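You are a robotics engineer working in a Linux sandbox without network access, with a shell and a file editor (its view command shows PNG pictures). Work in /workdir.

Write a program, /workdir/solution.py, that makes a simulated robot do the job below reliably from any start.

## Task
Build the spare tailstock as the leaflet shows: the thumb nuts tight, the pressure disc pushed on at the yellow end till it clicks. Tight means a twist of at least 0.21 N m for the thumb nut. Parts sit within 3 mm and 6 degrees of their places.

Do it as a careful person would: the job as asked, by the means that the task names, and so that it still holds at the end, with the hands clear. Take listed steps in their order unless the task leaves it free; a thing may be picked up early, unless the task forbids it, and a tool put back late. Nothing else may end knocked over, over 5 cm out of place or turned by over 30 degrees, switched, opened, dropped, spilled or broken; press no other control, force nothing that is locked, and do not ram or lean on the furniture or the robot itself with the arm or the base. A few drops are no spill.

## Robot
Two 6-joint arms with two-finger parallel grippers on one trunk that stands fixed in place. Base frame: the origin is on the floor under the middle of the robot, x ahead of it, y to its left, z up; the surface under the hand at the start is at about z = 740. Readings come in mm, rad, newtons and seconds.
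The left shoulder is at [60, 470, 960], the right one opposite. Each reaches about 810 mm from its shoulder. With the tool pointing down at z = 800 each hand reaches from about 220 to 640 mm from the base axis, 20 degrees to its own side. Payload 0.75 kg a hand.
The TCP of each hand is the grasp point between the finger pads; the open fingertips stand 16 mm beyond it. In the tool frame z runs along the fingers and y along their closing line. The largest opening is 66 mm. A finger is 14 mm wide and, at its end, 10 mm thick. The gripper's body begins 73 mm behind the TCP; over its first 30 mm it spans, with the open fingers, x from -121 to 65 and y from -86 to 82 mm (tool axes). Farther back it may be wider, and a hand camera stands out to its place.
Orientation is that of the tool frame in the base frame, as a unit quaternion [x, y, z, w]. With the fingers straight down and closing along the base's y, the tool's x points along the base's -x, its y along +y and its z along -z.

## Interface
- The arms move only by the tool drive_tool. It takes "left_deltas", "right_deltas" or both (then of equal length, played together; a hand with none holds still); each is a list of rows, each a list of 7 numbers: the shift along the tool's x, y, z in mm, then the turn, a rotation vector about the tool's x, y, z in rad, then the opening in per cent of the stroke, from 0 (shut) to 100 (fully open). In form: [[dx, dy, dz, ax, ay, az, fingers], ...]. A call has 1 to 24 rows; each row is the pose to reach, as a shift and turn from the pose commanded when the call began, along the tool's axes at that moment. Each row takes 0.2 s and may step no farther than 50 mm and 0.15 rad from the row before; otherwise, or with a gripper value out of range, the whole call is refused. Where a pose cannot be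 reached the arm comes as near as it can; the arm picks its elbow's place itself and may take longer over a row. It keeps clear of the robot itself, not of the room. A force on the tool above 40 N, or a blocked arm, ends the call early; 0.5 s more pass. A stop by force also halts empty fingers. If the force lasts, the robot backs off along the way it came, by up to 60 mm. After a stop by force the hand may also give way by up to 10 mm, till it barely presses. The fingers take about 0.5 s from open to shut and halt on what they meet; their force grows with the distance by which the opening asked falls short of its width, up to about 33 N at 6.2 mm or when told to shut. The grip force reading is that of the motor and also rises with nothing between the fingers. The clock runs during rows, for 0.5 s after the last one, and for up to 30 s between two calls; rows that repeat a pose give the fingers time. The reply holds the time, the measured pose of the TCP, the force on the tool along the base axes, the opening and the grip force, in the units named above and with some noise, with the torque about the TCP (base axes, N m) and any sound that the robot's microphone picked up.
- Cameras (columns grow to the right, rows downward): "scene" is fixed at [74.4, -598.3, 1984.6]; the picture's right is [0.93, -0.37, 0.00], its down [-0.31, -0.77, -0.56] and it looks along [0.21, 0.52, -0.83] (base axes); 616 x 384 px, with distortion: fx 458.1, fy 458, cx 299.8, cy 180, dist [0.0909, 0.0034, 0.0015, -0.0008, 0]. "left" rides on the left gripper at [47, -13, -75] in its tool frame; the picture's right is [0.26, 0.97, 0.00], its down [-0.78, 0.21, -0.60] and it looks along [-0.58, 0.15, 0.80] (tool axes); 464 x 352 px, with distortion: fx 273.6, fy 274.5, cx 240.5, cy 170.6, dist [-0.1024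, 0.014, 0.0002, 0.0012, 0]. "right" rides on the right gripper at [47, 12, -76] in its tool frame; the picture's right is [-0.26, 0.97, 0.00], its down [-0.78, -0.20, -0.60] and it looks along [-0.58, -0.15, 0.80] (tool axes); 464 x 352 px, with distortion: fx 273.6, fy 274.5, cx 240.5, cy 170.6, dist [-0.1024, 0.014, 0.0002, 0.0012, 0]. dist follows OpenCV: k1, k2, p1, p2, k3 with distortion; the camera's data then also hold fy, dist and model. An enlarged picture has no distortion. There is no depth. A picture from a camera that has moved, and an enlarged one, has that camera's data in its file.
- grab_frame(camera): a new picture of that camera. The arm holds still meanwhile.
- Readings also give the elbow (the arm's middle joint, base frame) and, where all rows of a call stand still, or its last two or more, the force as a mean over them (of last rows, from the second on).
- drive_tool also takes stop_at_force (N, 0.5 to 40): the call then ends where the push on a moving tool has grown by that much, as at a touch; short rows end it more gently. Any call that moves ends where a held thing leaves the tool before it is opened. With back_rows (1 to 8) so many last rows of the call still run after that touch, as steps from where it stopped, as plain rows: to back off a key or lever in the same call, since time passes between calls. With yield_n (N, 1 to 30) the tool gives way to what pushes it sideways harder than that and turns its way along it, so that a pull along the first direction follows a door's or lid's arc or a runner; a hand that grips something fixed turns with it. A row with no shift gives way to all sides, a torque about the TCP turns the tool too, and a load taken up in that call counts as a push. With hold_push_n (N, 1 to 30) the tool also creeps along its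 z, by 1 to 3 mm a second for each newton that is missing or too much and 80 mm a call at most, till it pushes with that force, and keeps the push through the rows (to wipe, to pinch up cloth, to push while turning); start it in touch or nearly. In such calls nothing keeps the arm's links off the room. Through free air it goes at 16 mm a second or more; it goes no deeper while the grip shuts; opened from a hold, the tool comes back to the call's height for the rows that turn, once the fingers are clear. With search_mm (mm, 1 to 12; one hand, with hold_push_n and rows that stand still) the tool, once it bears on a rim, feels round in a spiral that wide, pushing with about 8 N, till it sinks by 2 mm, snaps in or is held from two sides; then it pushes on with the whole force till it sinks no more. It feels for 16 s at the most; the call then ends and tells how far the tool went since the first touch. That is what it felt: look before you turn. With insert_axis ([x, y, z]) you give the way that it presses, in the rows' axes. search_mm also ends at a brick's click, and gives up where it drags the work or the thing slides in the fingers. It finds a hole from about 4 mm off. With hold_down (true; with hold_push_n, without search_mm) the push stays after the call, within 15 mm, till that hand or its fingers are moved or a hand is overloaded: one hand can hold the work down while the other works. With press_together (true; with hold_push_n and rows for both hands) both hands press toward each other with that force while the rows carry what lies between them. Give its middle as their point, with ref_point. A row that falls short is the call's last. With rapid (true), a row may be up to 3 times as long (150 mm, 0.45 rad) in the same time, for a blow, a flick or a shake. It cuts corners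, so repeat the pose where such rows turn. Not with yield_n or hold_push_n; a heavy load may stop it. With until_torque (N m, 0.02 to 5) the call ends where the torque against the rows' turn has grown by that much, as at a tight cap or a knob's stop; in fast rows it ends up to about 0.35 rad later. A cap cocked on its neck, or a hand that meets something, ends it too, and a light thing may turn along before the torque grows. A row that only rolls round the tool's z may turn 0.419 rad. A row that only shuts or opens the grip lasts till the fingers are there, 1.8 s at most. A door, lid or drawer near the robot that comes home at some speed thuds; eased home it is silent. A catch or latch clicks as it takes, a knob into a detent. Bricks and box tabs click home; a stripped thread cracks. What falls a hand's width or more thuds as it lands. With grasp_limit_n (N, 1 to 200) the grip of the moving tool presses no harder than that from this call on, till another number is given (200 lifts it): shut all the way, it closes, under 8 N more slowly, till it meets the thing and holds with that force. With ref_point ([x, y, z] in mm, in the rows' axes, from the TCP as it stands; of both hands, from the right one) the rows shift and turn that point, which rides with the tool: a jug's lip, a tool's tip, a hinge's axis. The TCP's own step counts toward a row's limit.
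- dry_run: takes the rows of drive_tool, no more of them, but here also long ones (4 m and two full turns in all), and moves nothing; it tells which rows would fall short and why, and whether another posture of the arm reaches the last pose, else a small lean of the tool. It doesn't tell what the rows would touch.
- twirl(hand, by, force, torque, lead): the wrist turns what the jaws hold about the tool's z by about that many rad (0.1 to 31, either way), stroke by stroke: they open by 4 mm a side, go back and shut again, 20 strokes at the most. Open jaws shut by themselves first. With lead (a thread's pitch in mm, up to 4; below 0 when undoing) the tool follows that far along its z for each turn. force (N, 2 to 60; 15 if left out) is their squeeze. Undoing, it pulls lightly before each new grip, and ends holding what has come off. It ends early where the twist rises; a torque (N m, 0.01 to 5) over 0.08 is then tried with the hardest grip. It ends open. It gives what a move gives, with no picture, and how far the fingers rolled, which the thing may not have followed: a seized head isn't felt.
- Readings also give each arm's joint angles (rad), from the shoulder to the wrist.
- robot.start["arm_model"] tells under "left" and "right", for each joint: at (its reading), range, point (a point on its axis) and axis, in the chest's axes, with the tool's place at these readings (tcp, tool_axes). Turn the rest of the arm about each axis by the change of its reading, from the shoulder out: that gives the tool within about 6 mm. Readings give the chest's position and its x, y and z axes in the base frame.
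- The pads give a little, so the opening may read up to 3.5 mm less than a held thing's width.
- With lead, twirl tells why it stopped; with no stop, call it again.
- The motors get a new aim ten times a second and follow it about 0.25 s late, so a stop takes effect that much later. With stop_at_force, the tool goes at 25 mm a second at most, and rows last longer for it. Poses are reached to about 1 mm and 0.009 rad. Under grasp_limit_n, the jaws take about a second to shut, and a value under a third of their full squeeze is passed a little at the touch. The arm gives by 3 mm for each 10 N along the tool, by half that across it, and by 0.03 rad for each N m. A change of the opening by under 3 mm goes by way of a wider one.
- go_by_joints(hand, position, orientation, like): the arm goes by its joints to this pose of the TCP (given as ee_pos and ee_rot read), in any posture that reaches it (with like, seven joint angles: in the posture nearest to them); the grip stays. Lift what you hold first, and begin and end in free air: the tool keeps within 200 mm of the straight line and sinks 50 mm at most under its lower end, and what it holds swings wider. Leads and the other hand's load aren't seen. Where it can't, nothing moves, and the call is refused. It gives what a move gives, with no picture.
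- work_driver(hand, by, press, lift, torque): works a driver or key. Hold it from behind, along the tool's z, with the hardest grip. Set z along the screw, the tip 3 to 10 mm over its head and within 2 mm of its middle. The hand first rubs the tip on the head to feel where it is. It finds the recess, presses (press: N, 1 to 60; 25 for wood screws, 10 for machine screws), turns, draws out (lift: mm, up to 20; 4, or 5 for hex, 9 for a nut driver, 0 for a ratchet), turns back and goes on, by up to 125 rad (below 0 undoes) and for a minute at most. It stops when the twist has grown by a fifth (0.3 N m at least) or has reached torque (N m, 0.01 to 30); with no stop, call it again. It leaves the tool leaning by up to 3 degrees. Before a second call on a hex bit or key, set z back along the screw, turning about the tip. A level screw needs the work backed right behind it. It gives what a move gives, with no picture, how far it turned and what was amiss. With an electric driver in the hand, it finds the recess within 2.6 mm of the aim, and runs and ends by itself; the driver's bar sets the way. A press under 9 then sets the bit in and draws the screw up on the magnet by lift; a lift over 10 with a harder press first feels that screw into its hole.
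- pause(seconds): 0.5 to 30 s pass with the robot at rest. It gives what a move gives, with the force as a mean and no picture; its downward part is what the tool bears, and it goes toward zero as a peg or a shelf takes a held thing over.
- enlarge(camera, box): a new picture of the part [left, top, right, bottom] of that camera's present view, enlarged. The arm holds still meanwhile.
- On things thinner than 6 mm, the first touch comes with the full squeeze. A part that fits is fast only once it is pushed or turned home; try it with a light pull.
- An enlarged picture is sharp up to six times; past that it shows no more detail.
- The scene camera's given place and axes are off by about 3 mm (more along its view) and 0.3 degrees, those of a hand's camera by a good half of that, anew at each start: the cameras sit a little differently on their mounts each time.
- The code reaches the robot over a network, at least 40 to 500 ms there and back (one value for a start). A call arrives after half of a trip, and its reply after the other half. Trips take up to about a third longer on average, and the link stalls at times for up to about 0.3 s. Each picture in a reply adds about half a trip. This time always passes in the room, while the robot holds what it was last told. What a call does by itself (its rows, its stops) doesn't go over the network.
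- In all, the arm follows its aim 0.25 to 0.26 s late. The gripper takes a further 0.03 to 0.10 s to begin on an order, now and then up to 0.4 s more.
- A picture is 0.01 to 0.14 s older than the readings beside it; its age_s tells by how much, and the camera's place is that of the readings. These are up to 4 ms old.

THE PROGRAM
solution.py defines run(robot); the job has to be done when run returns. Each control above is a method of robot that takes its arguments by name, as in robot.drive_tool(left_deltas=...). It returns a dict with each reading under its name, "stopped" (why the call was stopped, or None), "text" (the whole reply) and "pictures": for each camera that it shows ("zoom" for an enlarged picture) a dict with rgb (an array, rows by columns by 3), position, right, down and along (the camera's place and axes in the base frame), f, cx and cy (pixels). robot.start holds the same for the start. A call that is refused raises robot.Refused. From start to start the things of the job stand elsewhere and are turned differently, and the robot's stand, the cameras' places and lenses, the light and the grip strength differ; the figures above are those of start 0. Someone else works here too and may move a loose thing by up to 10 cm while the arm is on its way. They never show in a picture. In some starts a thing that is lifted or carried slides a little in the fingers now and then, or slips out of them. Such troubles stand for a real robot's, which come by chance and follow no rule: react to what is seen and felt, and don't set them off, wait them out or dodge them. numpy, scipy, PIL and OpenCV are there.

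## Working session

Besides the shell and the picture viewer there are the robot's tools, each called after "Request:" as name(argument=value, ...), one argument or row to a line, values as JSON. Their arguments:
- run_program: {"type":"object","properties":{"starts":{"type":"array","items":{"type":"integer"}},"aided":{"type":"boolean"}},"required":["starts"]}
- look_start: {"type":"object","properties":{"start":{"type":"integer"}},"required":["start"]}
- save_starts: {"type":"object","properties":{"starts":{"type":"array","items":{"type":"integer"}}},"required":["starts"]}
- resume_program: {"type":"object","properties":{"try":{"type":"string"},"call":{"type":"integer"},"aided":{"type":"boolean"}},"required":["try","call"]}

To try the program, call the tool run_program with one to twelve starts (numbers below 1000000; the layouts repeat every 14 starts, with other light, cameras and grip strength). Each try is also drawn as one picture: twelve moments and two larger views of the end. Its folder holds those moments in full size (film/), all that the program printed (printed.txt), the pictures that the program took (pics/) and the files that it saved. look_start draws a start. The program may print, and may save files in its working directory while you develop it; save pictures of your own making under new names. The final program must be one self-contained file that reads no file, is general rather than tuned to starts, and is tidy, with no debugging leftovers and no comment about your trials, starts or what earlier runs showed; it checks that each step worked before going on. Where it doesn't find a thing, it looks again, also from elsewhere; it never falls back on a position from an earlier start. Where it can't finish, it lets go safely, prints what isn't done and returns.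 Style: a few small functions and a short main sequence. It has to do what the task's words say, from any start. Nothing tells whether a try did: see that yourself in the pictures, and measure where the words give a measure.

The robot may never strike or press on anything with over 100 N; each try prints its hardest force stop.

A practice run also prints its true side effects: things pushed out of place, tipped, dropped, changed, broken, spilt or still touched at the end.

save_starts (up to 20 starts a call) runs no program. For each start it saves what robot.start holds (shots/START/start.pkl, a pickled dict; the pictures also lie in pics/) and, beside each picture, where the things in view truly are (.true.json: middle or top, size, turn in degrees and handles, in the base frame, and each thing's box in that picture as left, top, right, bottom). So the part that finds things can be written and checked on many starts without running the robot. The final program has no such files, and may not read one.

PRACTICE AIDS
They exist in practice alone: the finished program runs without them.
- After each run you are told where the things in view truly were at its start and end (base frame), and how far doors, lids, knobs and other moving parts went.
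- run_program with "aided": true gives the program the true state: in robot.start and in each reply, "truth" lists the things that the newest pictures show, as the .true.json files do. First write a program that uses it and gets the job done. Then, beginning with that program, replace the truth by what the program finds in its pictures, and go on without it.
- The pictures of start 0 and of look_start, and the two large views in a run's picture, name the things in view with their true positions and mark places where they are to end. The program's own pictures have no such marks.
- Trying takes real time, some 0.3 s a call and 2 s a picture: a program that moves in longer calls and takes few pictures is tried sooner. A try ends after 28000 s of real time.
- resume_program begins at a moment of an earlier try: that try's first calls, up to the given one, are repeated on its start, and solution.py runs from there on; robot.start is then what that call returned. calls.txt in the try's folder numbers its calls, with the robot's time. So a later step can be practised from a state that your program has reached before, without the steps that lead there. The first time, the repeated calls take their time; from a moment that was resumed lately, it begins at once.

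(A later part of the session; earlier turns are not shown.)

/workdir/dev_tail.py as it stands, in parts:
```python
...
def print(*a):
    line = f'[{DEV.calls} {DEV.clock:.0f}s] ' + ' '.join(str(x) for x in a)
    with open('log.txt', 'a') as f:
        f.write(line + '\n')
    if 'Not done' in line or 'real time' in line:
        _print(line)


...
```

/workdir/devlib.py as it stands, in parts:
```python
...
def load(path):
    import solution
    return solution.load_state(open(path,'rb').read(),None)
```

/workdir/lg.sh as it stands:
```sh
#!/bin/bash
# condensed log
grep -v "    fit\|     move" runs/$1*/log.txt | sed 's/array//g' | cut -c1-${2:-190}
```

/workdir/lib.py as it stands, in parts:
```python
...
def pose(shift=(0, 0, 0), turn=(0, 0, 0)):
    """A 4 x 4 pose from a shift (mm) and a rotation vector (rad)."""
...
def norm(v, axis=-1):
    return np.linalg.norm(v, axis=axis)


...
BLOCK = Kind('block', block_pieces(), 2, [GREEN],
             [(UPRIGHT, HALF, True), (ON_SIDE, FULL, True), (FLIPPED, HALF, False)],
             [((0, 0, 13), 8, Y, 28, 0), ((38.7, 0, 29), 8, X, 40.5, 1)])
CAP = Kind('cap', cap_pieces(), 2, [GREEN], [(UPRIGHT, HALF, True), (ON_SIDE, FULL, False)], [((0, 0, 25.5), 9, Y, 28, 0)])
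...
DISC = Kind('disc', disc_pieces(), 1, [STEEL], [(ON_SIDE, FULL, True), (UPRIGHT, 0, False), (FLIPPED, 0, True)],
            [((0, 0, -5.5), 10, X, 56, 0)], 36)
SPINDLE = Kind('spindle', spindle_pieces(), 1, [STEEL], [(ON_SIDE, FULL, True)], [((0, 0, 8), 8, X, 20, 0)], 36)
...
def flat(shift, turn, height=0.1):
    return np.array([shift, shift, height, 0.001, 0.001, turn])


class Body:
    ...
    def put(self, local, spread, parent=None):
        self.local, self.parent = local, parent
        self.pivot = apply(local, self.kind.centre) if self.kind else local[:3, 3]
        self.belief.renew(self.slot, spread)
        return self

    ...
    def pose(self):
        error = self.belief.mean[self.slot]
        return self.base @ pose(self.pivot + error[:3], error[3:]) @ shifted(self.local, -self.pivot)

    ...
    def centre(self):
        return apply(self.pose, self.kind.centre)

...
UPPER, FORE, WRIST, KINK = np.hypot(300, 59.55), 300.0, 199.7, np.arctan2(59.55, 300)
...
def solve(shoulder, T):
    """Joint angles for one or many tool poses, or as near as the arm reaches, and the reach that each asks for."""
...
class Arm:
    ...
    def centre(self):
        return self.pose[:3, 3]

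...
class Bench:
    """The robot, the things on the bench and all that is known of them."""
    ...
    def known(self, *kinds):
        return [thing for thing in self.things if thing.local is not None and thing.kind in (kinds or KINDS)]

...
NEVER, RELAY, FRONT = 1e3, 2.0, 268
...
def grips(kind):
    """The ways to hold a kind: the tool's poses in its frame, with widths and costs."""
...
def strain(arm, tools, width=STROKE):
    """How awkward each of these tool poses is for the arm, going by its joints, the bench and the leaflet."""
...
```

```bash
cd /workdir; for s in 0 4; do ./lg.sh 021_start$s 150 | grep -v TEXT | head -32; done
```

```text
[13 15s] survey pla[440 143] spi[578 190] nut[ 347 -123] blo[500 366] blo[307 202] cap[ 485 -253] cap[605 -77] she[382 574]F she[345 343] she[ 456 -19
[30 79s] inspect spindle left [581. 233. 773.] -> [(([582.1, 235.8, 773.1]), -0.0)]
[30 79s] take spindle left at [582. 236. 773.] tool z [ 0.34 -0.02 -0.94] cost 2.2 relay None
[36 89s]   taken True width 19.4 of 20
[42 108s] lean 0 r 480 True True True q [0.52 1.44 1.18] arrive miss [6 0] rose 41 75 F [2.6, 0.8, -11.6]
[47 120s] lean 0 r 530 True True True q [0.7  1.13 1.31] arrive miss [5 5] rose 36 65 F [-2.5, -0.3, -14.1]
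[52 130s] lean 0 r 570 True True True q [0.89 0.77 1.48] arrive miss [6 5] rose 41 70 F [15.4, 9.5, -6.9]
[56 140s] STOPPED drive_tool stopped in row 4 (left hand): the force on the tool passed its limit at 40 N (the readings are from after the stop); the 
[56 140s] lean 0 r 600 True False False q [1.06 0.45 1.64] arrive miss [ 12 -13] rose -4 -4 F [1.5, 1.0, -2.7]
[59 144s] STOPPED drive_tool stopped in row 3 (left hand): the force on the tool passed its limit at 40 N (the readings are from after the stop); the 
[64 154s] lean 0.35 r 560 True True True q [0.58 1.38 0.84] arrive miss [ 8 -2] rose 39 67 F [4.2, 3.1, -10.3]
[69 166s] lean 0.35 r 600 True True True q [0.72 1.13 0.95] arrive miss [9 1] rose 35 68 F [2.0, 2.0, -11.2]
[73 176s] STOPPED drive_tool stopped in row 4 (left hand): the force on the tool passed its limit at 40 N (the readings are from after the stop); the 
[73 176s] lean 0.35 r 640 True False False q [0.91 0.78 1.11] arrive miss [ 4 10] rose -3 -3 F [2.4, 1.7, -1.4]
[78 187s] STOPPED drive_tool stopped in row 4 (left hand): the force on the tool passed its limit at 40 N (the readings are from after the stop); the 
[78 187s] lean 0.35 r 675 True False False q [1.09 0.44 1.27] arrive miss [ 24 -18] rose 3 3 F [-8.9, -5.4, -3.0]
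[79 189s] STOPPED go_by_joints stopped (left hand): the force on the tool passed its limit at 40 N (the readings are from after the stop); the command
[84 200s] lean 0.75 r 600 True True True q [0.61 1.58 0.27] arrive miss [63  0] rose -7 7 F [-7.5, -2.8, -9.4]
[89 211s] lean 0.75 r 640 True True True q [0.74 1.36 0.38] arrive miss [67  0] rose -7 3 F [-6.8, -3.6, -9.6]
[94 223s] lean 0.75 r 680 True True True q [0.88 1.09 0.5 ] arrive miss [66  4] rose -7 -7 F [0.2, 0.4, -8.2]
[95 225s] STOPPED drive_tool stopped in row 7 (left hand): the force on the tool passed its limit at 40 N (the readings are from after the stop); the 
[98 234s] STOPPED drive_tool stopped in row 5 (left hand): the force on the tool passed its limit at 40 N (the readings are from after the stop); the 
[98 234s] lean 0.75 r 720 True False False q [1.   0.69 0.68] arrive miss [-10  -1] rose 2 2 F [-5.6, -2.4, -2.2]
[101 238s] STOPPED drive_tool stopped in row 3 (left hand): the force on the tool passed its limit at 40 N (the readings are from after the stop); the
[103 239s] STOPPED drive_tool stopped in row 3 (left hand): the force on the tool passed its limit at 40 N (the readings are from after the stop); the
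[105 244s] real time 145
[12 10s] survey pla[439 199] spi[573 254] nut[335 -80] blo[342 558] blo[350 433] cap[523 -11] cap[318 254] she[482 590] she[423 -85]F she[ 546 -171]F 
[29 76s] inspect spindle left [564. 297. 773.] -> [(([567.6, 294.4, 773.3]), 0.0)]
[29 76s] take spindle left at [568. 294. 773.] tool z [ 0.19 -0.05 -0.98] cost 2.1 relay None
[36 87s]   taken True width 19.1 of 20
[42 106s] lean 0 r 480 True True True q [0.53 1.42 1.2 ] arrive miss [8 1] rose 38 73 F [1.5, 0.6, -12.8]
[47 117s] lean 0 r 530 True True True q [0.71 1.11 1.34] arrive miss [9 1] rose 34 65 F [2.5, 1.6, -12.0]
[52 128s] lean 0 r 570 True True True q [0.9  0.74 1.51] arrive miss [ 8 -4] rose 45 66 F [23.5, 11.5, -5.3]
[56 138s] STOPPED drive_tool stopped in row 4 (left hand): the force on the tool passed its limit at 40 N (the readings are from after the stop); the 
[56 138s] lean 0 r 600 True False False q [1.06 0.45 1.65] arrive miss [6 4] rose -2 -2 F [6.0, 3.7, 0.5]
[59 141s] STOPPED drive_tool stopped in row 3 (left hand): the force on the tool passed its limit at 40 N (the readings are from after the stop); the 
[64 151s] lean 0.35 r 560 True True True q [0.58 1.38 0.85] arrive miss [4 8] rose 36 65 F [0.7, -0.2, -12.6]
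[69 162s] lean 0.35 r 600 True True True q [0.73 1.12 0.97] arrive miss [9 4] rose 29 60 F [2.9, 0.8, -12.7]
[74 173s] STOPPED drive_tool stopped in row 2 (left hand): the force on the tool passed its limit at 40 N (the readings are from after the stop); the 
[74 173s] lean 0.35 r 640 True True False q [0.91 0.79 1.12] arrive miss [-5 28] rose -2 -2 F [15.6, 7.4, -17.0]
[77 177s] STOPPED drive_tool stopped in row 4 (left hand): the force on the tool passed its limit at 40 N (the readings are from after the stop); the 
[82 187s] STOPPED drive_tool stopped in row 2 (left hand): the force on the tool passed its limit at 40 N (the readings are from after the stop); the 
[82 187s] lean 0.35 r 675 True True False q [1.07 0.48 1.26] arrive miss [-4 32] rose -2 0 F [20.3, 10.9, -17.0]
[85 190s] STOPPED drive_tool stopped in row 3 (left hand): the force on the tool passed its limit at 40 N (the readings are from after the stop); the 
[90 200s] lean 0.75 r 600 True True True q [0.56 1.57 0.29] arrive miss [6 3] rose 32 63 F [1.2, -0.6, -12.5]
[95 212s] lean 0.75 r 640 True True True q [0.69 1.34 0.39] arrive miss [14 -1] rose 29 58 F [3.9, 1.1, -12.6]
[100 223s] lean 0.75 r 680 True True True q [0.84 1.07 0.53] arrive miss [14 -5] rose -2 -2 F [12.3, 6.1, -18.1]
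[101 224s] STOPPED drive_tool stopped in row 2 (left hand): the force on the tool passed its limit at 40 N (the readings are from after the stop); the
[102 225s] STOPPED drive_tool stopped in row 3 (left hand): the force on the tool passed its limit at 40 N (the readings are from after the stop); the
[106 234s] STOPPED drive_tool stopped in row 4 (left hand): the force on the tool passed its limit at 40 N (the readings are from after the stop); the
[106 234s] lean 0.75 r 720 True False False q [1.03 0.69 0.71] arrive miss [10  2] rose -2 -2 F [3.1, 2.7, -1.4]
[109 238s] STOPPED drive_tool stopped in row 4 (left hand): the force on the tool passed its limit at 40 N (the readings are from after the stop); the
[111 242s] real time 147
```

```bash
cd /workdir; cat devlib.py | head -40; cat t_plan.py | head -60; ls shots | tr '\n' ' '
```

```text
from lib import *
import pickle,glob,time,json
np.set_printoptions(precision=2,suppress=True,linewidth=170)
def draw(view,solids,scale=1,colour=(255,0,0),img=None):
    im=cv2.resize(np.uint8(view.rgb.clip(0,255)),None,fx=scale,fy=scale,interpolation=cv2.INTER_CUBIC) if img is None else img
    for i,(s,T) in enumerate(solids):
        try: e=view.edges(s,T,solids[:i]+solids[i+1:],T[:3,3],step=3)
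        except Exception as ex: continue
        for p in e.pixel:
            u,v=((p+.5)*scale).astype(int)
            im[v:v+1+(scale>1.9),u:u+1+(scale>1.9)]=colour
    return im
def tile(ims,cols,name='tmp/a.png'):
    h=max(i.shape[0] for i in ims); w=max(i.shape[1] for i in ims)
    out=np.zeros((h*((len(ims)+cols-1)//cols),w*cols,3),np.uint8)
    for k,i in enumerate(ims): out[k//cols*h:k//cols*h+i.shape[0],k%cols*w:k%cols*w+i.shape[1]]=i
    cv2.imwrite(name,out[...,::-1])
def load(path):
    import solution
    return solution.load_state(open(path,'rb').read(),None)
from devlib import *
import sys,lib
class R:
    def __init__(s,i): s.start=pickle.load(open(f'shots/{i}/start.pkl','rb'))
for i in eval(sys.argv[1]):
    b=Bench(R(i))
    for name,T in pickle.load(open(f'tmp/layout{i}.pkl','rb')):
        th=next(t for t in b.things if t.kind.name==name and t.local is None); th.put(T,flat(5,.03))
    for a in b.arms: a.parked=True
    print('layout',i,'plate',b.plate.centre.round())
    t0=time.time(); out=[]
    for seat in SEATS:
        for leg in range(4):
            ly=b.lying(seat.kind)
            if not ly: out.append(seat.kind.name+':MISSING'); break
            p=min((plan(b,t,seat) for t in ly),key=lambda p:p.cost)
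            T0=p.thing.pose@p.pick
            goal=(b.plate.pose@seat.pose if p.relay is None else p.relay)@p.end
            T1=goal@p.grip.pose
            out.append('%s:%s%.1f(%d,%d)%s'%(seat.kind.name[:3],p.arm.side[0],p.cost-2*p.legs,np.degrees(np.arccos(-T0[2,2].clip(-1,1))),np.degrees(np.arccos(-T1[2,2].clip(-1,1))),'' if p.relay is None else '>'))
            if p.cost>NEVER: out[-1]+='NEVER%s'%p.thing.centre.round(); p.thing.put(inv(b.plate.pose)@b.plate.pose@seat.pose,flat(1,.01),b.plate); break
            if p.relay is None:
                p.thing.put(inv(b.plate.pose)@goal,flat(1,.01),b.plate); break
            p.thing.put(goal,flat(1,.01))
    print('   ',' '.join(out),round(time.time()-t0,1))
0 1 10 11 12 13 2 3 4 5 6 7 8 9 
```

```bash
cd /workdir; export OMP_NUM_THREADS=1 OPENBLAS_NUM_THREADS=1; cat > t18.py <<'E'
from devlib import *
class R:
    def __init__(s,i): s.start=pickle.load(open(f'shots/{i}/start.pkl','rb'))
def E(arm,tools):
    q,reach=solve(arm.shoulder,tools)
    el=UPPER*np.sin(q[...,1]+KINK); wr=el+FORE*np.sin(q[...,1]+q[...,2])
    tcp=(tools[...,0,3]-arm.shoulder[0])*np.cos(q[...,0])+(tools[...,1,3]-arm.shoulder[1])*np.sin(q[...,0])
    return .15*el+.4*wr+.45*tcp
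for i in range(14):
    b=Bench(R(i))
    for name,T in pickle.load(open(f'tmp/layout{i}.pkl','rb')):
        th=next(t for t in b.things if t.kind.name==name and t.local is None); th.put(T,flat(5,.03))
    out='%2d plate %s '%(i,b.plate.centre[:2].round())
    for kind in (SPINDLE,DISC,BLOCK,CAP):
      for th in b.known(kind):
        best=[]
        for arm in b.arms:
            e=min(np.where(strain(arm,T:=th.pose@kind.symmetries@g.pose,g.width+10)<NEVER,E(arm,T),999).min() for g in grips(kind))
            best.append(e)
        out+=' %s %s r%d E%d |'%(kind.name[:3],th.centre[:2].round().astype(int) if kind in (SPINDLE,DISC) else '',min(norm((th.centre-a.shoulder)[:2]) for a in b.arms),min(best))
    print(out)
E
python3 t18.py; for r in 018_start0 018_start2 018_start4; do grep -B1 "taken True" runs/$r/log.txt | grep -v "^--" | sed 's/shift.*R/R/' | paste - - | cut -c1-210; done | head -24
```

```text
 0 plate [440. 143.]  spi [581 233] r572 E450 | dis [572  73] r647 E524 | blo  r452 E341 | blo  r364 E267 | cap  r476 E372 | cap  r672 E557 |
 1 plate [439.  90.]  spi [577 197] r584 E461 | dis [569  33] r670 E545 | blo  r494 E378 | blo  r366 E268 | cap  r540 E426 | cap  r623 E530 |
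 2 plate [440.  -5.]  spi [575  10] r690 E556 | dis [ 564 -150] r597 E473 | blo  r353 E271 | blo  r596 E484 | cap  r448 E349 | cap  r391 E344 |
 3 plate [444. 144.]  spi [605 237] r592 E469 | dis [592  76] r661 E539 | blo  r360 E271 | cap  r550 E508 | cap  r649 E582 |
 4 plate [439. 199.]  spi [563 297] r532 E411 | dis [600 139] r632 E507 | blo  r295 E234 | blo  r292 E224 | cap  r651 E537 | cap  r337 E266 |
 5 plate [398. 144.]  spi [550 201] r558 E434 | dis [568  39] r666 E537 | blo  r444 E351 | blo  r269 E214 | cap  r541 E455 | cap  r575 E489 |
 6 plate [390. 155.]  spi [570 201] r576 E454 | dis [552  40] r653 E530 | blo  r285 E226 | blo  r260 E226 | cap  r489 E404 | cap  r553 E470 |
 7 plate [446. 204.]  spi [630 241] r614 E488 | dis [627  79] r688 E562 | blo  r271 E244 | blo  r314 E283 | cap  r632 E535 | cap  r626 E999 |
 8 plate [397. 150.]  spi [580 280] r553 E435 | dis [577 118] r625 E504 | blo  r300 E237 | blo  r311 E280 | cap  r631 E514 | cap  r501 E417 |
 9 plate [447.   0.]  spi [606  94] r662 E525 | dis [643 -62] r711 E585 | blo  r618 E493 | blo  r342 E246 | cap  r623 E504 | cap  r543 E428 |
10 plate [386.  -9.]  spi [530  26] r646 E513 | dis [ 534 -137] r579 E458 | blo  r382 E283 | blo  r252 E202 | cap  r530 E462 | cap  r456 E361 |
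11 plate [445.  83.]  spi [607 176] r621 E494 | dis [591  16] r698 E570 | blo  r449 E352 | blo  r359 E258 | cap  r429 E334 | cap  r683 E999 |
12 plate [445. 145.]  spi [612 193] r618 E490 | dis [614  32] r706 E575 | blo  r401 E293 | blo  r385 E282 | cap  r636 E532 | cap  r597 E475 |
13 plate [388.  42.]  spi [548 111] r605 E477 | dis [532 -48] r633 E499 | blo  r358 E294 | blo  r279 E220 | cap  r316 E261 | cap  r601 E497 |
[36 88s]       move l 4 by [ 0.  0. 30.] miss [-1.9  0.8 -6.2] dq [  0 -63  -5   0  68   0] mq [ 0 15 -2  2  1  0] R 453	[36 88s]   taken True width 27.4 of 28
[56 124s]       move l 4 by [ 0. -0. 30.] miss [-1.3  0.1 -3.2] dq [  0 -80  -5   0  85   0] mq [-2  9  0 -1 -3  0] R 360	[56 124s]   taken True width 27.8 of 28
[75 160s]       move l 4 by [ 0. -0. 30.] miss [ 0.4 -0.2 -2.2] dq [  0 -94  -5   0  99   0] mq [ 0  9 -4  0 -1  0] R 310	[75 160s]   taken True width 37.0 of 37.2
[96 203s]       move l 4 by [ 0.  0. 30.] miss [-0.8 -0.3 -2.3] dq [  0 -85  -5   0  90   0] mq [ 0  7  0  0 -2  4] R 340	[96 203s]   taken True width 36.6 of 37.2
[116 238s]       move l 4 by [-0.  0. 30.] miss [ -3.4   1.  -12.5] dq [  0 -55  -8 -15  62  20] mq [ 0 21  3 -4 -4  1] R 502	[116 238s]   taken True width 19.5 of 20
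[137 284s]       move r 4 by [-0.1  0.  30. ] miss [-1.7 -1.  -3.8] dq [  0 -61  -4   5  65  -8] mq [ 0  7  1  1  1 -3] R 473	[137 284s]   taken True width 37.2 of 37.2
[155 328s]       move l 4 by [-0.  0. 30.] miss [ 0.2 -0.4 -3.1] dq [  0 -57  -6   0  64   0] mq [ 0  8 -3  0 -4  0] R 493	[155 328s]   taken True width 34.6 of 34.3
[178 374s]       move r 4 by [ 0.   0.  30.1] miss [-0.3  0.2 -2.8] dq [  0 -53  -5   1  59  -1] mq [ 1  9 -8 -1  6  1] R 534	[178 374s]   taken True width 37.0 of 37.2
[196 417s]       move l 4 by [ 0.1 -0.  30. ] miss [-0.6  1.2 -4. ] dq [  0 -58  -6   0  64   0] mq [ 0  7  2  0 -3  1] R 491	[196 417s]   taken True width 34.4 of 34.3
[220 468s]       move r 4 by [ 0.1  0.1 30.2] miss [-1.3 -0.3 -1.5] dq [  0 -58  -9   0  68   0] mq [ 0  1  4  2 -2 -4] R 473	[220 468s]   taken True width 27.4 of 28
[239 516s]       move l 4 by [ 0.  0. 30.] miss [-0.2  0.3 -3. ] dq [  0 -49 -11   0  61   0] mq [ 0  8 -5  0  3  0] R 539	[239 516s]   taken True width 27.7 of 28
[263 566s]       move r 4 by [ 0.1 -0.  30.2] miss [-0.6 -1.  -5.7] dq [  0 -52   0  -3  53   4] mq [ 0  9  1 -3 -3  4] R 567	[263 566s]   taken True width 27.3 of 28
[281 606s]       move l 4 by [ 0.1 -0.  30. ] miss [-0.3  0.2 -1.9] dq [  0 -57  -9   0  67   0] mq [ 0  3  1 -1 -2  0] R 481	[281 606s]   taken True width 27.8 of 28
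[38 90s]       move l 4 by [-0.2  0.  29.8] miss [-1.6  1.4 -3.6] dq [  0 -92  -7  64  84 -84] mq [ 1 11  1  5 -1  1] R 311	[38 90s]   taken True width 40.7 of 40.5
[62 138s]       move l 4 by [-0.1 -0.  29.9] miss [ -3.9   1.8 -14.1] dq [  0 -50  -5  -3  55   6] mq [  0  17  13  -3 -14   3] R 565	[62 138s]   taken True width 28.2 of 28
[83 184s]       move l 4 by [-0.1  0.  29.9] miss [ 0.7 -1.4 -1.3] dq [   0  -90    1  138   54 -155] mq [-2  6 -4 -8 -4  9] R 335	[83 184s]   taken True width 37.1 of 37.2
[104 229s]       move l 4 by [-0.  -0.  29.9] miss [-1.3  0.5 -4.5] dq [  0 -55  -2 -10  55  19] mq [ 0  8 -1  0  1 -2] R 529	[104 229s]   taken True width 37.1 of 37.2
[35 86s]       move l 4 by [-0. -0. 30.] miss [-0.2 -0.5 -2.7] dq [  0 -98  -6   0 104   0] mq [-1 12 -4 -2 -1  5] R 296	[35 86s]   taken True width 27.7 of 28
[54 119s]       move l 4 by [-0.1 -0.  29.9] miss [ 2.2 -0.2 -1.2] dq [  0 -96  -6   0 102   0] mq [ -2  10 -10  -2   3   0] R 301	[54 119s]   taken True width 27.5 of 28
[75 159s]       move l 4 by [ 0.1 -0.  30.1] miss [ 0.6 -0.  -3.7] dq [  0 -65  -4   0  70   0] mq [ 0 12 -7 -1  0  0] R 442	[75 159s]   taken True width 37.0 of 37.2
[97 200s]       move l 4 by [-0. -0. 30.] miss [-1.2 -0.6 -4.9] dq [  0 -67  -2  -3  69   3] mq [ 0 11 -3 -6  2  8] R 438	[97 200s]   taken True width 37.1 of 37.2
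[116 232s]       move l 4 by [-0.  -0.  29.9] miss [ -2.2   0.8 -11.4] dq [  0 -55 -10  -1  65   2] mq [ 1 24 -5 -3  2  7] R 494	[116 232s]   taken True width 19.6 of 20
[138 277s]       move l 4 by [ 0.  -0.  30.1] miss [-0.4  1.6 -6.7] dq [  0 -51   0   9  49 -16] mq [ 0  6  9  3 -9  2] R 588	[138 277s]   taken True width 34.5 of 34.3
[162 328s]       move r 4 by [-0.  0. 30.] miss [-1.4  0.  -7. ] dq [  0 -57   0  18  53 -27] mq [ 0 15 -6  7  2 -5] R 522	[162 328s]   taken True width 36.9 of 37.2
```

```bash
cd /workdir; python3 - <<'E'
import pickle
s=pickle.load(open('shots/0/start.pkl','rb'))
m=s['arm_model']['left']
for k,v in m.items():
    print(k, [ (j.get('range')) for j in v] if isinstance(v,list) and isinstance(v[0],dict) else v)
E
sed -n 1,60p runs/018_start0/log.txt | grep "move" | cut -c1-170 | head -40
```

```text
[2 6s]       move l 20 by [ -70.5  440.8 -153.3] miss [ 0.7 -0.3  0.9] dq [1479  -87  633    0 -564  677] mq [-4 -2 -2  3  2 -2] shift [-0.5  0.5 -0.5] F [2.2, 0.9, -0.7]
[5 15s]       move r 33 by [-168.5 -690.8 -166. ] miss [ 1.4  0.6 -1. ] dq [-2463  -428  1146    -2  -720 -1061] mq [ 5  0  3  0 -4  3] shift [-1.  -0.5  0.9] F [1.5, -2.
[15 41s]       move r 33 by [251.  812.4  -4.9] miss [-0.6 -0.7  1.6] dq [ 2439   725 -1012   -13  -112    31] mq [ 1 -5  3 -2  2  3] shift [-0.8  0.   0.7] F [1.9, 4.0, 
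[16 41s]     fit right 0.84/100 moved [-0.61 -0.01  1.55] 0.2
[16 41s]     fit plate 0.79/324 moved [ 3.99 13.53  3.19] 2.4
[17 45s]       move r 10 by [50.3 -9.1  1.7] miss [ 0.   0.6 -0.4] dq [  -85    58  -102    24    14 -1023] mq [ 0  4 -7  2  6 -1] shift [-0.9 -0.2  0.6] F [6.0, 9.4, 3.2
[18 45s]     fit right 0.82/99 moved [ 0.04  0.05 -0.07] 0.0
[18 45s]     fit plate 0.80/303 moved [-0.99  1.14  0.32] 0.2
[19 50s]       move r 19 by [-77.3  56.4   0.3] miss [ 0.5 -2.1 -4.3] dq [ 180  -31   85 -102 -153 2028] mq [-2  3  5 -1  1 -3] shift [-1.6  0.9  1.8] F [-0.5, -3.3, -3.2
[20 50s]     fit right 0.85/99 moved [0.   0.   0.01] 0.0
[20 50s]     fit plate 0.79/334 moved [ 0.18 -1.02 -0.92] 0.3
[22 59s]       move r 34 by [-226.5 -849.5    5.3] miss [-0.5  0.5  1.4] dq [-2522  -747  1020    65   216 -1036] mq [-3 -6  2  3  1 -5] shift [-1.1  0.3  0.9] F [2.2, -5
[23 64s]       move l 21 by [ 114.7 -512.8   29.9] miss [-0.2  1.7 -0.2] dq [-1538   394  -635    -3   242   -32] mq [ 5 -3  5 -5 -1  3] shift [-0.6 -0.2 -0.5] F [2.4, -1
[24 64s]     fit left 0.86/92 moved [ 0.3  -0.71  2.35] 0.2
[24 64s]     fit plate 0.82/298 moved [-0.52 -0.11 -0.01] 2.6
[25 68s]       move l 9 by [ -0.5 -53.2   0. ] miss [-0.8 -1.  -0.8] dq [ -85  124 -195    6   67 -946] mq [-3 -2  7  2 -9  1] shift [-0.3 -0.4 -0.3] F [3.5, -4.7, 2.5] R
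[26 68s]     fit left 0.87/98 moved [ 0.01 -0.01  0.03] 0.0
[26 68s]     fit plate 0.81/280 moved [-0.55  0.02 -0.6 ] 0.3
[27 73s]       move l 19 by [44.2 87.6  0.2] miss [ 0.2  0.  -1.3] dq [ 206  -81  128   -5  -39 2001] mq [-1  0  4  2 -7  0] shift [-0.2 -0.4 -0.1] F [0.9, -0.4, -1.6] R 
[28 73s]     fit left 0.83/95 moved [-0.01 -0.   -0.01] 0.0
[28 73s]     fit plate 0.84/257 moved [ 0.23  0.48 -0.44] 0.2
[29 78s]       move l 8 by [  73.4  160.5 -134. ] miss [0.3 0.9 0.4] dq [ 393  184  183   -1 -368  310] mq [ 1  0 -2  4  2 -3] shift [-0.2 -0.3 -0.2] F [3.6, -0.7, 0.9] R
[30 78s]     fit block 0.81/165 moved [-0.71  1.44 -0.66] 0.1
[30 78s]     fit spindle rest 0.77/67 moved [-1.32  3.46 -0.23] 0.8
[30 78s]     fit spindle 0.71/66 moved [-0.17  3.25 -0.64] 1.5
[31 81s]       move l 2 by [  0.1   3.4 -32.7] miss [ 0.5 -0.   0. ] dq [  8  62  17  -2 -80  25] mq [ 1  1 -3 -1  2 -5] shift [-0.3 -0.3 -0.1] F [-2.7, -0.4, -0.2] R 451
[32 81s]     fit block 0.80/287 moved [ 0.8  -0.17  0.79] 0.1
[33 83s]       move l 2 by [ 0.3 -0.2 -9.1] miss [-0.2  0.9  0.3] dq [  0  19   1   1 -22   3] mq [ 1 -3  5  4 -5 -3] shift [-0.2 -0.3 -0.2] F [-5.0, 2.0, -1.9] R 452
[34 84s]       move l 3 by [  0.2  -0.9 -14.3] miss [0.7 0.6 0. ] dq [  0  33  -3  -3 -26   3] mq [ 1  2 -3  3  2 -1] shift [-0.2 -0.3 -0.2] F [-2.0, 0.4, -2.0] R 452
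[36 88s]       move l 4 by [ 0.  0. 30.] miss [-1.9  0.8 -6.2] dq [  0 -63  -5   0  68   0] mq [ 0 15 -2  2  1  0] shift [-0.2  0.1  4.1] F [9.3, -1.7, -5.4] R 453
[37 93s]       move l 22 by [ -61.1 -273.2  161.4] miss [-0.6  0.1  3.2] dq [ -554    53  -683    -3   613 -2076] mq [  0   3 -15  -1  18   1] shift [-0.3  0.2  2.1] F [-
[38 93s]     fit plate 0.86/144 moved [-0.28  0.89  0.22] 0.1
[38 93s]     fit block* 0.75/243 moved [ 0.14  0.08 -0.79] 0.2
[39 96s]       move l 4 by [  0.1   0.5 -75.8] miss [ 0.1  0.3 -3. ] dq [   0   43  177    3 -227   -1] mq [ 1  8 -5  0  4  2] shift [-0.5  0.4  3. ] F [-0.3, -0.1, -5.4]
[40 97s]       move l 3 by [ -0.1  -0.4 -15. ] miss [ 0.1  0.4 -0.3] dq [  0  12  29   0 -49  -1] mq [1 0 1 0 0 2] shift [-0.6  0.3  3. ] F [10.7, -9.9, -1.0] R 537
[41 97s]     fit plate 0.82/128 moved [ 0.03 -0.15  0.82] 0.1
[41 97s]     fit block* 0.75/245 moved [ 0.15  0.03 -0.11] 0.0
[42 99s]       move l 2 by [-0.3 -0.7 -6.8] miss [-0.4  1.3 -0.9] dq [ -1   9   6   0 -16  -1] mq [ 1 -2  7  0 -4 -1] shift [-0.5 -0.   3. ] F [4.3, -4.2, -3.5] R 537
[43 101s]       move l 4 by [ 0.4 -1.3  0.9] miss [-0.9  0.4  1.1] dq [-1  2 -7  0  3  0] mq [-1 -2  0  0  5  1] shift [-0.4 -0.2  2.6] F [0.6, -0.2, -3.0] R 537
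[44 103s]       move l 3 by [  0.9  -0.4 -11.1] miss [0.2 0.3 0.7] dq [  0  15  10   0 -29  -1] mq [ 1  0 -3 -2  5 -1] shift [-0.4 -0.2  2.6] F [-3.5, 3.2, -4.6] R 535Traceback (most recent call last):
  File "<stdin>", line 3, in <module>
KeyError: 'arm_model'
```

```bash
cd /workdir; ls; wc -l src/*; cat build.sh mk.sh lg.sh
```

```text
build.sh
crop.py
dev_arm.py
dev_armx.py
dev_fit.py
dev_kin.py
dev_models.py
dev_tail.py
devlib.py
e1.py
e2.py
e3.py
exp.py
explib.py
explib2.py
lg.sh
lib.py
lsheet.py
mk.sh
ortho.py
ov.py
pics
plot.py
runs
sheet.py
shots
solution.py
src
start0
t.py
t1.py
t10.py
t11.py
t12.py
t13.py
t14.py
t15.py
t16.py
t17.py
t18.py
t2.py
t3.py
t4.py
t5.py
t6.py
t7.py
t8.py
t9.py
t_find.py
t_plan.py
tmp
  156 src/a_geom.py
  152 src/b_parts.py
  279 src/c_sight.py
  230 src/d_arm.py
   60 src/e_bench.py
  118 src/f_find.py
  116 src/g_plan.py
  232 src/h_job.py
 1343 total
#!/bin/bash
# dev build: library only
cd /workdir; cat src/[a-z]_*.py > lib.py
#!/bin/bash
# usage: mk.sh STOP_AT [state file] [experiment file]
cd /workdir; ./build.sh
cat lib.py dev_tail.py > solution.py
echo "STOP_AT = ${1:-99}" >> solution.py
if [ -n "$2" ] && [ "$2" != "-" ]; then echo "RESUME = '$(base64 -w0 $2)'" >> solution.py; else echo "RESUME = None" >> solution.py; fi
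if [ -n "$3" ]; then cat $3 >> solution.py; fi
python3 -c "import solution"
#!/bin/bash
# condensed log
grep -v "    fit\|     move" runs/$1*/log.txt | sed 's/array//g' | cut -c1-${2:-190}
```

```bash
cd /workdir; cat src/a_geom.py src/b_parts.py
```

```text
from functools import cached_property, lru_cache
from itertools import product
from types import SimpleNamespace

import cv2
import numpy as np
from scipy.sparse.csgraph import dijkstra
from scipy.spatial import ConvexHull, KDTree
from scipy.spatial.transform import Rotation

# ------------------------------------------------------------------ poses and solids

X, Y, Z = np.eye(3)
HALF, FULL = np.pi, 2 * np.pi
RANDOM = np.random.default_rng(0)


def pose(shift=(0, 0, 0), turn=(0, 0, 0)):
    """A 4 x 4 pose from a shift (mm) and a rotation vector (rad)."""
    T = np.eye(4)
    T[:3, 3] = shift
    if any(turn):
        T[:3, :3] = cv2.Rodrigues(np.array(turn, float))[0]
    return T


def turned(axis, angle):
    return pose(turn=np.multiply(axis, angle))


def shifted(T, shift):
    return pose(shift) @ T


def inv(T):
    out = np.eye(4)
    out[:3, :3] = T[:3, :3].T
    out[:3, 3] = -T[:3, :3].T @ T[:3, 3]
    return out


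def apply(T, points):
    return np.asarray(points) @ T[:3, :3].T + T[:3, 3]


def twist(T):
    """Shift and rotation vector of a pose, as six numbers."""
    return np.r_[T[:3, 3], Rotation.from_matrix(T[:3, :3]).as_rotvec()]


def untwist(six):
    return pose(six[:3], six[3:])


def norm(v, axis=-1):
    return np.linalg.norm(v, axis=axis)


def unit(v):
    return v / np.maximum(np.linalg.norm(v, axis=-1, keepdims=True), 1e-9)


def box(xs, ys, zs):
    return np.array([(x, y, z) for x in xs for y in ys for z in zs], float)


def prism(outline, ys):
    """A convex outline of (x, z) points, drawn out along y."""
    return np.array([(x, y, z) for x, z in outline for y in ys], float)


def lathe(profile, at=(0, 0), sides=24):
    """A convex profile of (radius, height) points, spun round an upright axis."""
    rim = np.exp(2j * np.pi * np.arange(sides) / sides) * 2 / (1 + np.cos(np.pi / sides))
    return np.array([(at[0] + r * p.real, at[1] + r * p.imag, h) for r, h in profile for p in rim])


def both_sides(points, axis=0):
    return [points, points * (1 - 2 * np.eye(3)[axis])]


class Solid:
    """A union of convex pieces; each piece is given as (points, paint)."""

    def __init__(self, pieces):
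        self.pieces = pieces
        self.vertices = np.vstack([points for points, _ in pieces])
        self.splits = np.cumsum([len(points) for points, _ in pieces])[:-1]
        self.paints = np.array([paint for _, paint in pieces])
        planes, edges, normals, base = [], [], [], 0
        for points, _ in pieces:
            hull = ConvexHull(points)
            faces = hull.equations
            planes.append(faces[np.unique(faces.round(4) + 0.0, axis=0, return_index=True)[1]])
            for i, around in enumerate(hull.neighbors):
                for k, j in enumerate(around):
                    if j > i and faces[i, :3] @ faces[j, :3] < 0.99999:
                        edges.append(base + np.delete(hull.simplices[i], k))
                        normals.append(faces[[i, j], :3])
            base += len(points)
        self.planes = np.vstack(planes).astype(np.float32)
        self.owner = np.repeat(np.arange(len(planes)), [len(p) for p in planes])
        self.starts = np.flatnonzero(np.diff(self.owner, prepend=-1))
        self.edges, self.normals = np.array(edges), np.array(normals)
        self.sharp = np.sum(self.normals[:, 0] * self.normals[:, 1], 1) < 0.88
        self.centre = (self.vertices.min(0) + self.vertices.max(0)) / 2
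        self.radius = norm(self.vertices - self.centre).max()

    @cached_property
    def cloud(self):
        """Points all over the surface, crowded toward the edges."""
        triangles = np.vstack([points[ConvexHull(points).simplices] for points, _ in self.pieces])
        sides = triangles - np.roll(triangles, 1, 1)
        counts = norm(np.cross(sides[:, 0], sides[:, 1])) / 40 + norm(sides).max(1) / 20
        triangles = np.repeat(triangles, np.int32(counts + RANDOM.random(len(counts))), 0)
        return np.vstack([self.vertices, np.einsum('ni,nij->nj', RANDOM.dirichlet([0.4] * 3, len(triangles)), triangles)])

    @cached_property
    def corners(self):
        return self.vertices[ConvexHull(self.vertices).vertices]

    def bottom(self, T):
        return (self.vertices @ T[2, :3]).min() + T[2, 3]

    def cast(self, eye, rays):
        """Distance, face normal and paint where unit rays from the eye first meet the solid."""
        depth, normal, paint = np.full(len(rays), 1e6), np.zeros((len(rays), 3)), np.full(len(rays), -1)
        near = np.flatnonzero(norm(np.cross(rays, self.centre - eye)) < self.radius)
        if len(near):
            slope = self.planes[:, :3] @ rays[near].T.astype(np.float32) + np.float32(1e-12)
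            t = -(self.planes[:, :3] @ eye + self.planes[:, 3]).astype(np.float32)[:, None] / slope
            entries = np.where(slope < 0, t, np.float32(-1e9))
            entry = np.maximum.reduceat(entries, self.starts)
            leave = np.minimum.reduceat(np.where(slope < 0, np.float32(1e9), t), self.starts)
            entry[(entry > leave) | (entry < 0)] = 1e6
            piece = entry.argmin(0)
            depth[near] = entry.min(0)
            normal[near] = self.planes[np.where(self.owner[:, None] == piece, entries, -2e9).argmax(0), :3]
            paint[near] = self.paints[piece]
        return depth, normal, np.where(depth < 1e6, paint, -1)

    def outline(self, eye, step):
        """Points along the creases and contours that face the eye, as (edge's ends, share of the way)."""
        a, b = self.vertices[self.edges[:, 0]], self.vertices[self.edges[:, 1]]
        front = np.einsum('ijk,ik->ij', self.normals, eye - a) > 0
        shown = np.flatnonzero((front[:, 0] != front[:, 1]) | (self.sharp & front.any(1)))
        ends = np.cumsum(norm(np.cross(b[shown] - a[shown], unit(a[shown] - eye))))
        along = np.arange(step / 2, ends[-1], step)
        which = np.searchsorted(ends, along)
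        lengths = np.diff(ends, prepend=0)[which]
        return self.edges[shown[which]], (1 - (ends[which] - along) / lengths)[:, None]

    def clearance(self, points):
        """Roughly how far each point lies outside the solid."""
        heights = self.planes[:, :3] @ points.T.astype(np.float32) + self.planes[:, 3:]
        return np.maximum.reduceat(heights, self.starts).min(0)


# ------------------------------------------------------------------ the things on the bench

TABLE = 740.0
GREEN, GOLD, WOOD, DARK, STEEL, BORE, SHINY, UNSURE, NOTHING = *range(8), -1
STUDS = [(x, y) for y in (50, -50) for x in (45, -45)]
PLATE_TOP, STUD_TOP, AXIS = 15.3, 81.7, 52.3


def painted(paint, *pieces):
    return [(points, paint) for points in pieces]


def plate_pieces():
    studs = [lathe([(3.9, 5), (3.9, STUD_TOP - 0.9), (3, STUD_TOP)], at, 12) for at in STUDS]
    bolts = [lathe([(6.3, 5), (6.3, 21)], (x, 86.7), 12) for x in (-62, 62)]
    return (painted(STEEL, box((-79.8, 79.8), (-87.6, 100), (0, PLATE_TOP))) + painted(SHINY, *studs, *bolts)
            + painted(GOLD, box((-79.8, 79.8), (-103.8, -87.6), (0, PLATE_TOP))))


def stud_holes(top):
    return painted(DARK, *both_sides(lathe([(4.9, top - 2), (4.9, top + 0.02)], (45, 0), 16)))


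def block_pieces():
    foot = prism([(-70, 0), (70, 0), (70, 11.2), (60, 15.5), (-60, 15.5), (-70, 11.2)], (-14, 14))
    tower = prism([(18.3, 5), (60, 5), (60, 15.5), (58, 42), (20.1, 42), (18.3, 39.4)], (-14, 14))
    return painted(GREEN, foot, box((-19, 19), (-14, 14), (5, 19.7)), *both_sides(tower)) + stud_holes(42)


def shell_pieces():
    bore = [(10.65 * np.cos(a), 20.8 - 10.65 * np.sin(a)) for a in np.linspace(0, np.pi, 9)]
    bed = [prism([p, q, (p[0], 3.7), (q[0], 3.7)], (-18.6, 18.6)) for p, q in zip(bore, bore[1:])]
    cheek = prism([(10.65, 0), (19.15, 0), (23, 3.85), (23, 20.8), (10.65, 20.8)], (14.7, 18.6))
    flange = [*both_sides(cheek), box((-11, 11), (14.7, 18.6), (0, 5))]
    wall = box((10.65, 17.15), (-15, 15), (3.7, 20.8))
    return painted(GOLD, *bed, *both_sides(wall), *flange, *[p * [1, -1, 1] for p in flange])


def cap_pieces():
    ear = box((18, 58), (-14, 14), (0, 13.7))
    haunch = prism([(18, 11), (30, 11), (30, 13.7), (22.5, 23.6), (18, 13.6)], (-14, 14))
    arch = [(22.5, 12.6), (22.5, 23.6), (15, 26.7), (7.5, 29), (0, 29.6)]
    crown = prism(arch + [(-x, z) for x, z in arch[:-1]], (-14, 14))
    nipple = [lathe([(r, 25), (r, top)], sides=12) for r, top in ((3.45, 32.3), (2.3, 37.4))]
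    return painted(GREEN, *both_sides(ear), *both_sides(haunch), crown) + painted(SHINY, *nipple) + stud_holes(13.7)


def nut_pieces():
    return (painted(STEEL, lathe([(8.4, 0), (8.4, 20)]), lathe([(13.6, 15), (13.6, 27)]))
            + painted(BORE, lathe([(5.1, -0.02), (5.1, 27.02)], sides=16)))


def spindle_pieces():
    collars = [lathe([(14, z - 4), (15, z - 3), (15, z + 3), (14, z + 4)]) for z in (-10.5, 41.5)]
    shaft = [lathe([(5.5, -92), (7, -90), (7, -70)]), lathe([(10, -76), (10, 92)])]
    return painted(DARK, *collars) + painted(SHINY, *shaft)


def disc_pieces():
    rim = lathe([(27, -11.5), (28, -10.5), (28, -0.5), (27, 0.5)], sides=32)
    return (painted(DARK, rim, lathe([(17, -3), (17, 17.5)], sides=32))
            + painted(STEEL, lathe([(15, -9), (15, -13.5), (11.2, -17.5)]))
            + painted(BORE, lathe([(8.7, 15), (8.7, 17.52)], sides=16)))


def board_pieces():
    pegs = [lathe([(3, 2), (3, 17)], (0, y), 8) for y in (-75, -25, 25, 75)]
    return painted(WOOD, box((-25, 25), (-100, 100), (0, 9))) + painted(UNSURE, *pegs)


class Kind(Solid):
    """A sort of thing: its shape and colours, how it may lie, and how it may be held.

    A lie is (tilt, span of distinct headings, whether a thing may be set down so).
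    A hold is (point between the pads, how far beyond the TCP that point is, closing direction, width, cost).
    """

    def __init__(self, name, pieces, count, colours, lies, holds=(), folds=2):
        super().__init__(pieces)
        self.name, self.count, self.colours, self.holds = name, count, colours, holds
        self.girth = int(np.sort(np.ptp(self.vertices, axis=0))[1] / 2)
        self.symmetries = np.array([turned(Z, FULL * k / folds) for k in range(folds)])
        tilted = [pose(turn=tilt) @ pose(-self.centre) for tilt, _, _ in lies]
        self.lies = [(shifted(T, Z * (TABLE - self.bottom(T))), *lie[1:]) for T, lie in zip(tilted, lies)]


UPRIGHT, FLIPPED, ON_SIDE, ON_END = 0 * X, HALF * X, -HALF / 2 * X, HALF / 2 * Y
PLATE = Kind('plate', plate_pieces(), 1, [STEEL, GOLD], [(UPRIGHT, FULL, False)])
STAND = Kind('spindle rest', painted(WOOD, box((-30, 30), (-150, 150), (0, 9))), 1, [WOOD], [(UPRIGHT, HALF, False)])
BOARD = Kind('nut board', board_pieces(), 1, [WOOD], [(UPRIGHT, HALF, False)])
BLOCK = Kind('block', block_pieces(), 2, [GREEN],
             [(UPRIGHT, HALF, True), (ON_SIDE, FULL, True), (FLIPPED, HALF, False)],
             [((0, 0, 13), 8, Y, 28, 0), ((38.7, 0, 29), 8, X, 40.5, 1)])
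CAP = Kind('cap', cap_pieces(), 2, [GREEN], [(UPRIGHT, HALF, True), (ON_SIDE, FULL, False)], [((0, 0, 25.5), 9, Y, 28, 0)])
SHELL = Kind('shell', shell_pieces(), 4, [GOLD],
             [(UPRIGHT, HALF, True), (FLIPPED, HALF, True), (ON_SIDE, FULL, True), (ON_END, FULL, True)],
             [((0, 0, 10.5), 9, Y, 37.2, 0), ((0, 0, 7), 9, X, 34.3, 0), ((0, 0, 12), 9, X, 34.3, 0.2)])
DISC = Kind('disc', disc_pieces(), 1, [STEEL], [(ON_SIDE, FULL, True), (UPRIGHT, 0, False), (FLIPPED, 0, True)],
            [((0, 0, -5.5), 10, X, 56, 0)], 36)
SPINDLE = Kind('spindle', spindle_pieces(), 1, [STEEL], [(ON_SIDE, FULL, True)], [((0, 0, 8), 8, X, 20, 0)], 36)
NUT = Kind('nut', nut_pieces(), 4, [STEEL],
           [(UPRIGHT, 0, True), (FLIPPED, 0, False), (ON_SIDE, FULL, True), (0.79 * ON_SIDE, FULL, False)],
           [((0, 0, 23.5), 8, X, 27.2, 0), ((0, 0, 20), 10, X, 27.2, 0.3), ((0, 0, 4), 10, X, 16.8, 0.5)], 24)
ON_STAND = {SPINDLE: (0, 44, 33), DISC: (0, -117, 37)}
FIXTURES = [PLATE, STAND, BOARD]
KINDS = [*FIXTURES, BLOCK, CAP, SHELL, DISC, SPINDLE, NUT]

STROKE = 66.1


@lru_cache
def hand(width, padded=False):
    """The hand in the tool's frame, open by this much; padded, with room to spare round the fingertips."""
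    finger = np.vstack([box((-1.3, 8.4), (0, 2.4), [15.6]), box((-15.8, 16.6), (3.9, 20), [-25])])
    if padded:
        finger = np.vstack([finger, box((-7, 8.4), (0, 10), [15.6])])
    knuckle = np.vstack([box((-16.5, 17.5), (3, 21), [-24]), box((-26, 31), (4, 28), (-43, -57)),
                         box((-21, 22), (5, 28), [-72])])
    palm = [box((-22, 22), (-84, 84), (-102, -72)), box((-40, 24), (-25, 25), (-205, -100)),
            box((20, 66), (-27, 27), (-92, -66)),
            prism([(-40, -135), (-90, -135), (-127, -110), (-113, -86), (-40, -100)], (-24, 24))]
    solid = Solid(painted(DARK, *both_sides(finger + Y * width / 2, 1))
                  + painted(UNSURE, *both_sides(knuckle + Y * width / 2, 1), *palm))
    solid.sharp[:] = False
    return solid


UPPER_ARM = Solid(painted(UNSURE, box((-45, 45), (-50, 50), (-100, 240)), box((-45, 105), (-60, 60), (230, 345))))
FOREARM = Solid(painted(UNSURE, box((-45, 320), (-45, 45), (-35, 35))))


class Seat:
    """A place in the tailstock: its pose on the plate, the way a part comes from, how far out along that way it
    first meets something, the seats whose parts it has to suit, and how much it matters that the hand is upright."""

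    def __init__(self, name, kind, place, tilt=UPRIGHT, entries=(), on=(), way=Z, upright=0):
        self.name, self.kind, self.pose, self.entries = name, kind, pose(place, tilt), entries
        self.on, self.way, self.upright, self.thing = on, way, upright, None


BLOCKS = [Seat('a block', BLOCK, (0, y, PLATE_TOP), entries=[66.4]) for y in (-50, 50)]
LOWER = [Seat('a lower shell', SHELL, (0, y, AXIS - 20.8), entries=[25.8], on=[below])
         for y, below in zip((-50, 50), BLOCKS)]
SHAFT = Seat('the spindle', SPINDLE, (0, -15.5, AXIS), ON_SIDE, entries=[15], on=LOWER)
UPPER_SHELLS = [Seat('an upper shell', SHELL, (0, y, AXIS + 20.8), FLIPPED, entries=[15, 5], on=[below])
                for y, below in zip((-50, 50), BLOCKS)]
CAPS = [Seat('a cap', CAP, (0, y, 57.3), entries=[24.4, 15.8], on=[below]) for y, below in zip((-50, 50), UPPER_SHELLS)]
NUTS = [Seat('a thumb nut', NUT, (x, y, 71), entries=[10.7], upright=120) for x, y in STUDS]
END = Seat('the pressure disc', DISC, (0, -109, AXIS), ON_SIDE, entries=[16], on=[SHAFT], way=-Y)
SEATS = [*BLOCKS, *LOWER, SHAFT, *UPPER_SHELLS, *CAPS, *NUTS, END]
```

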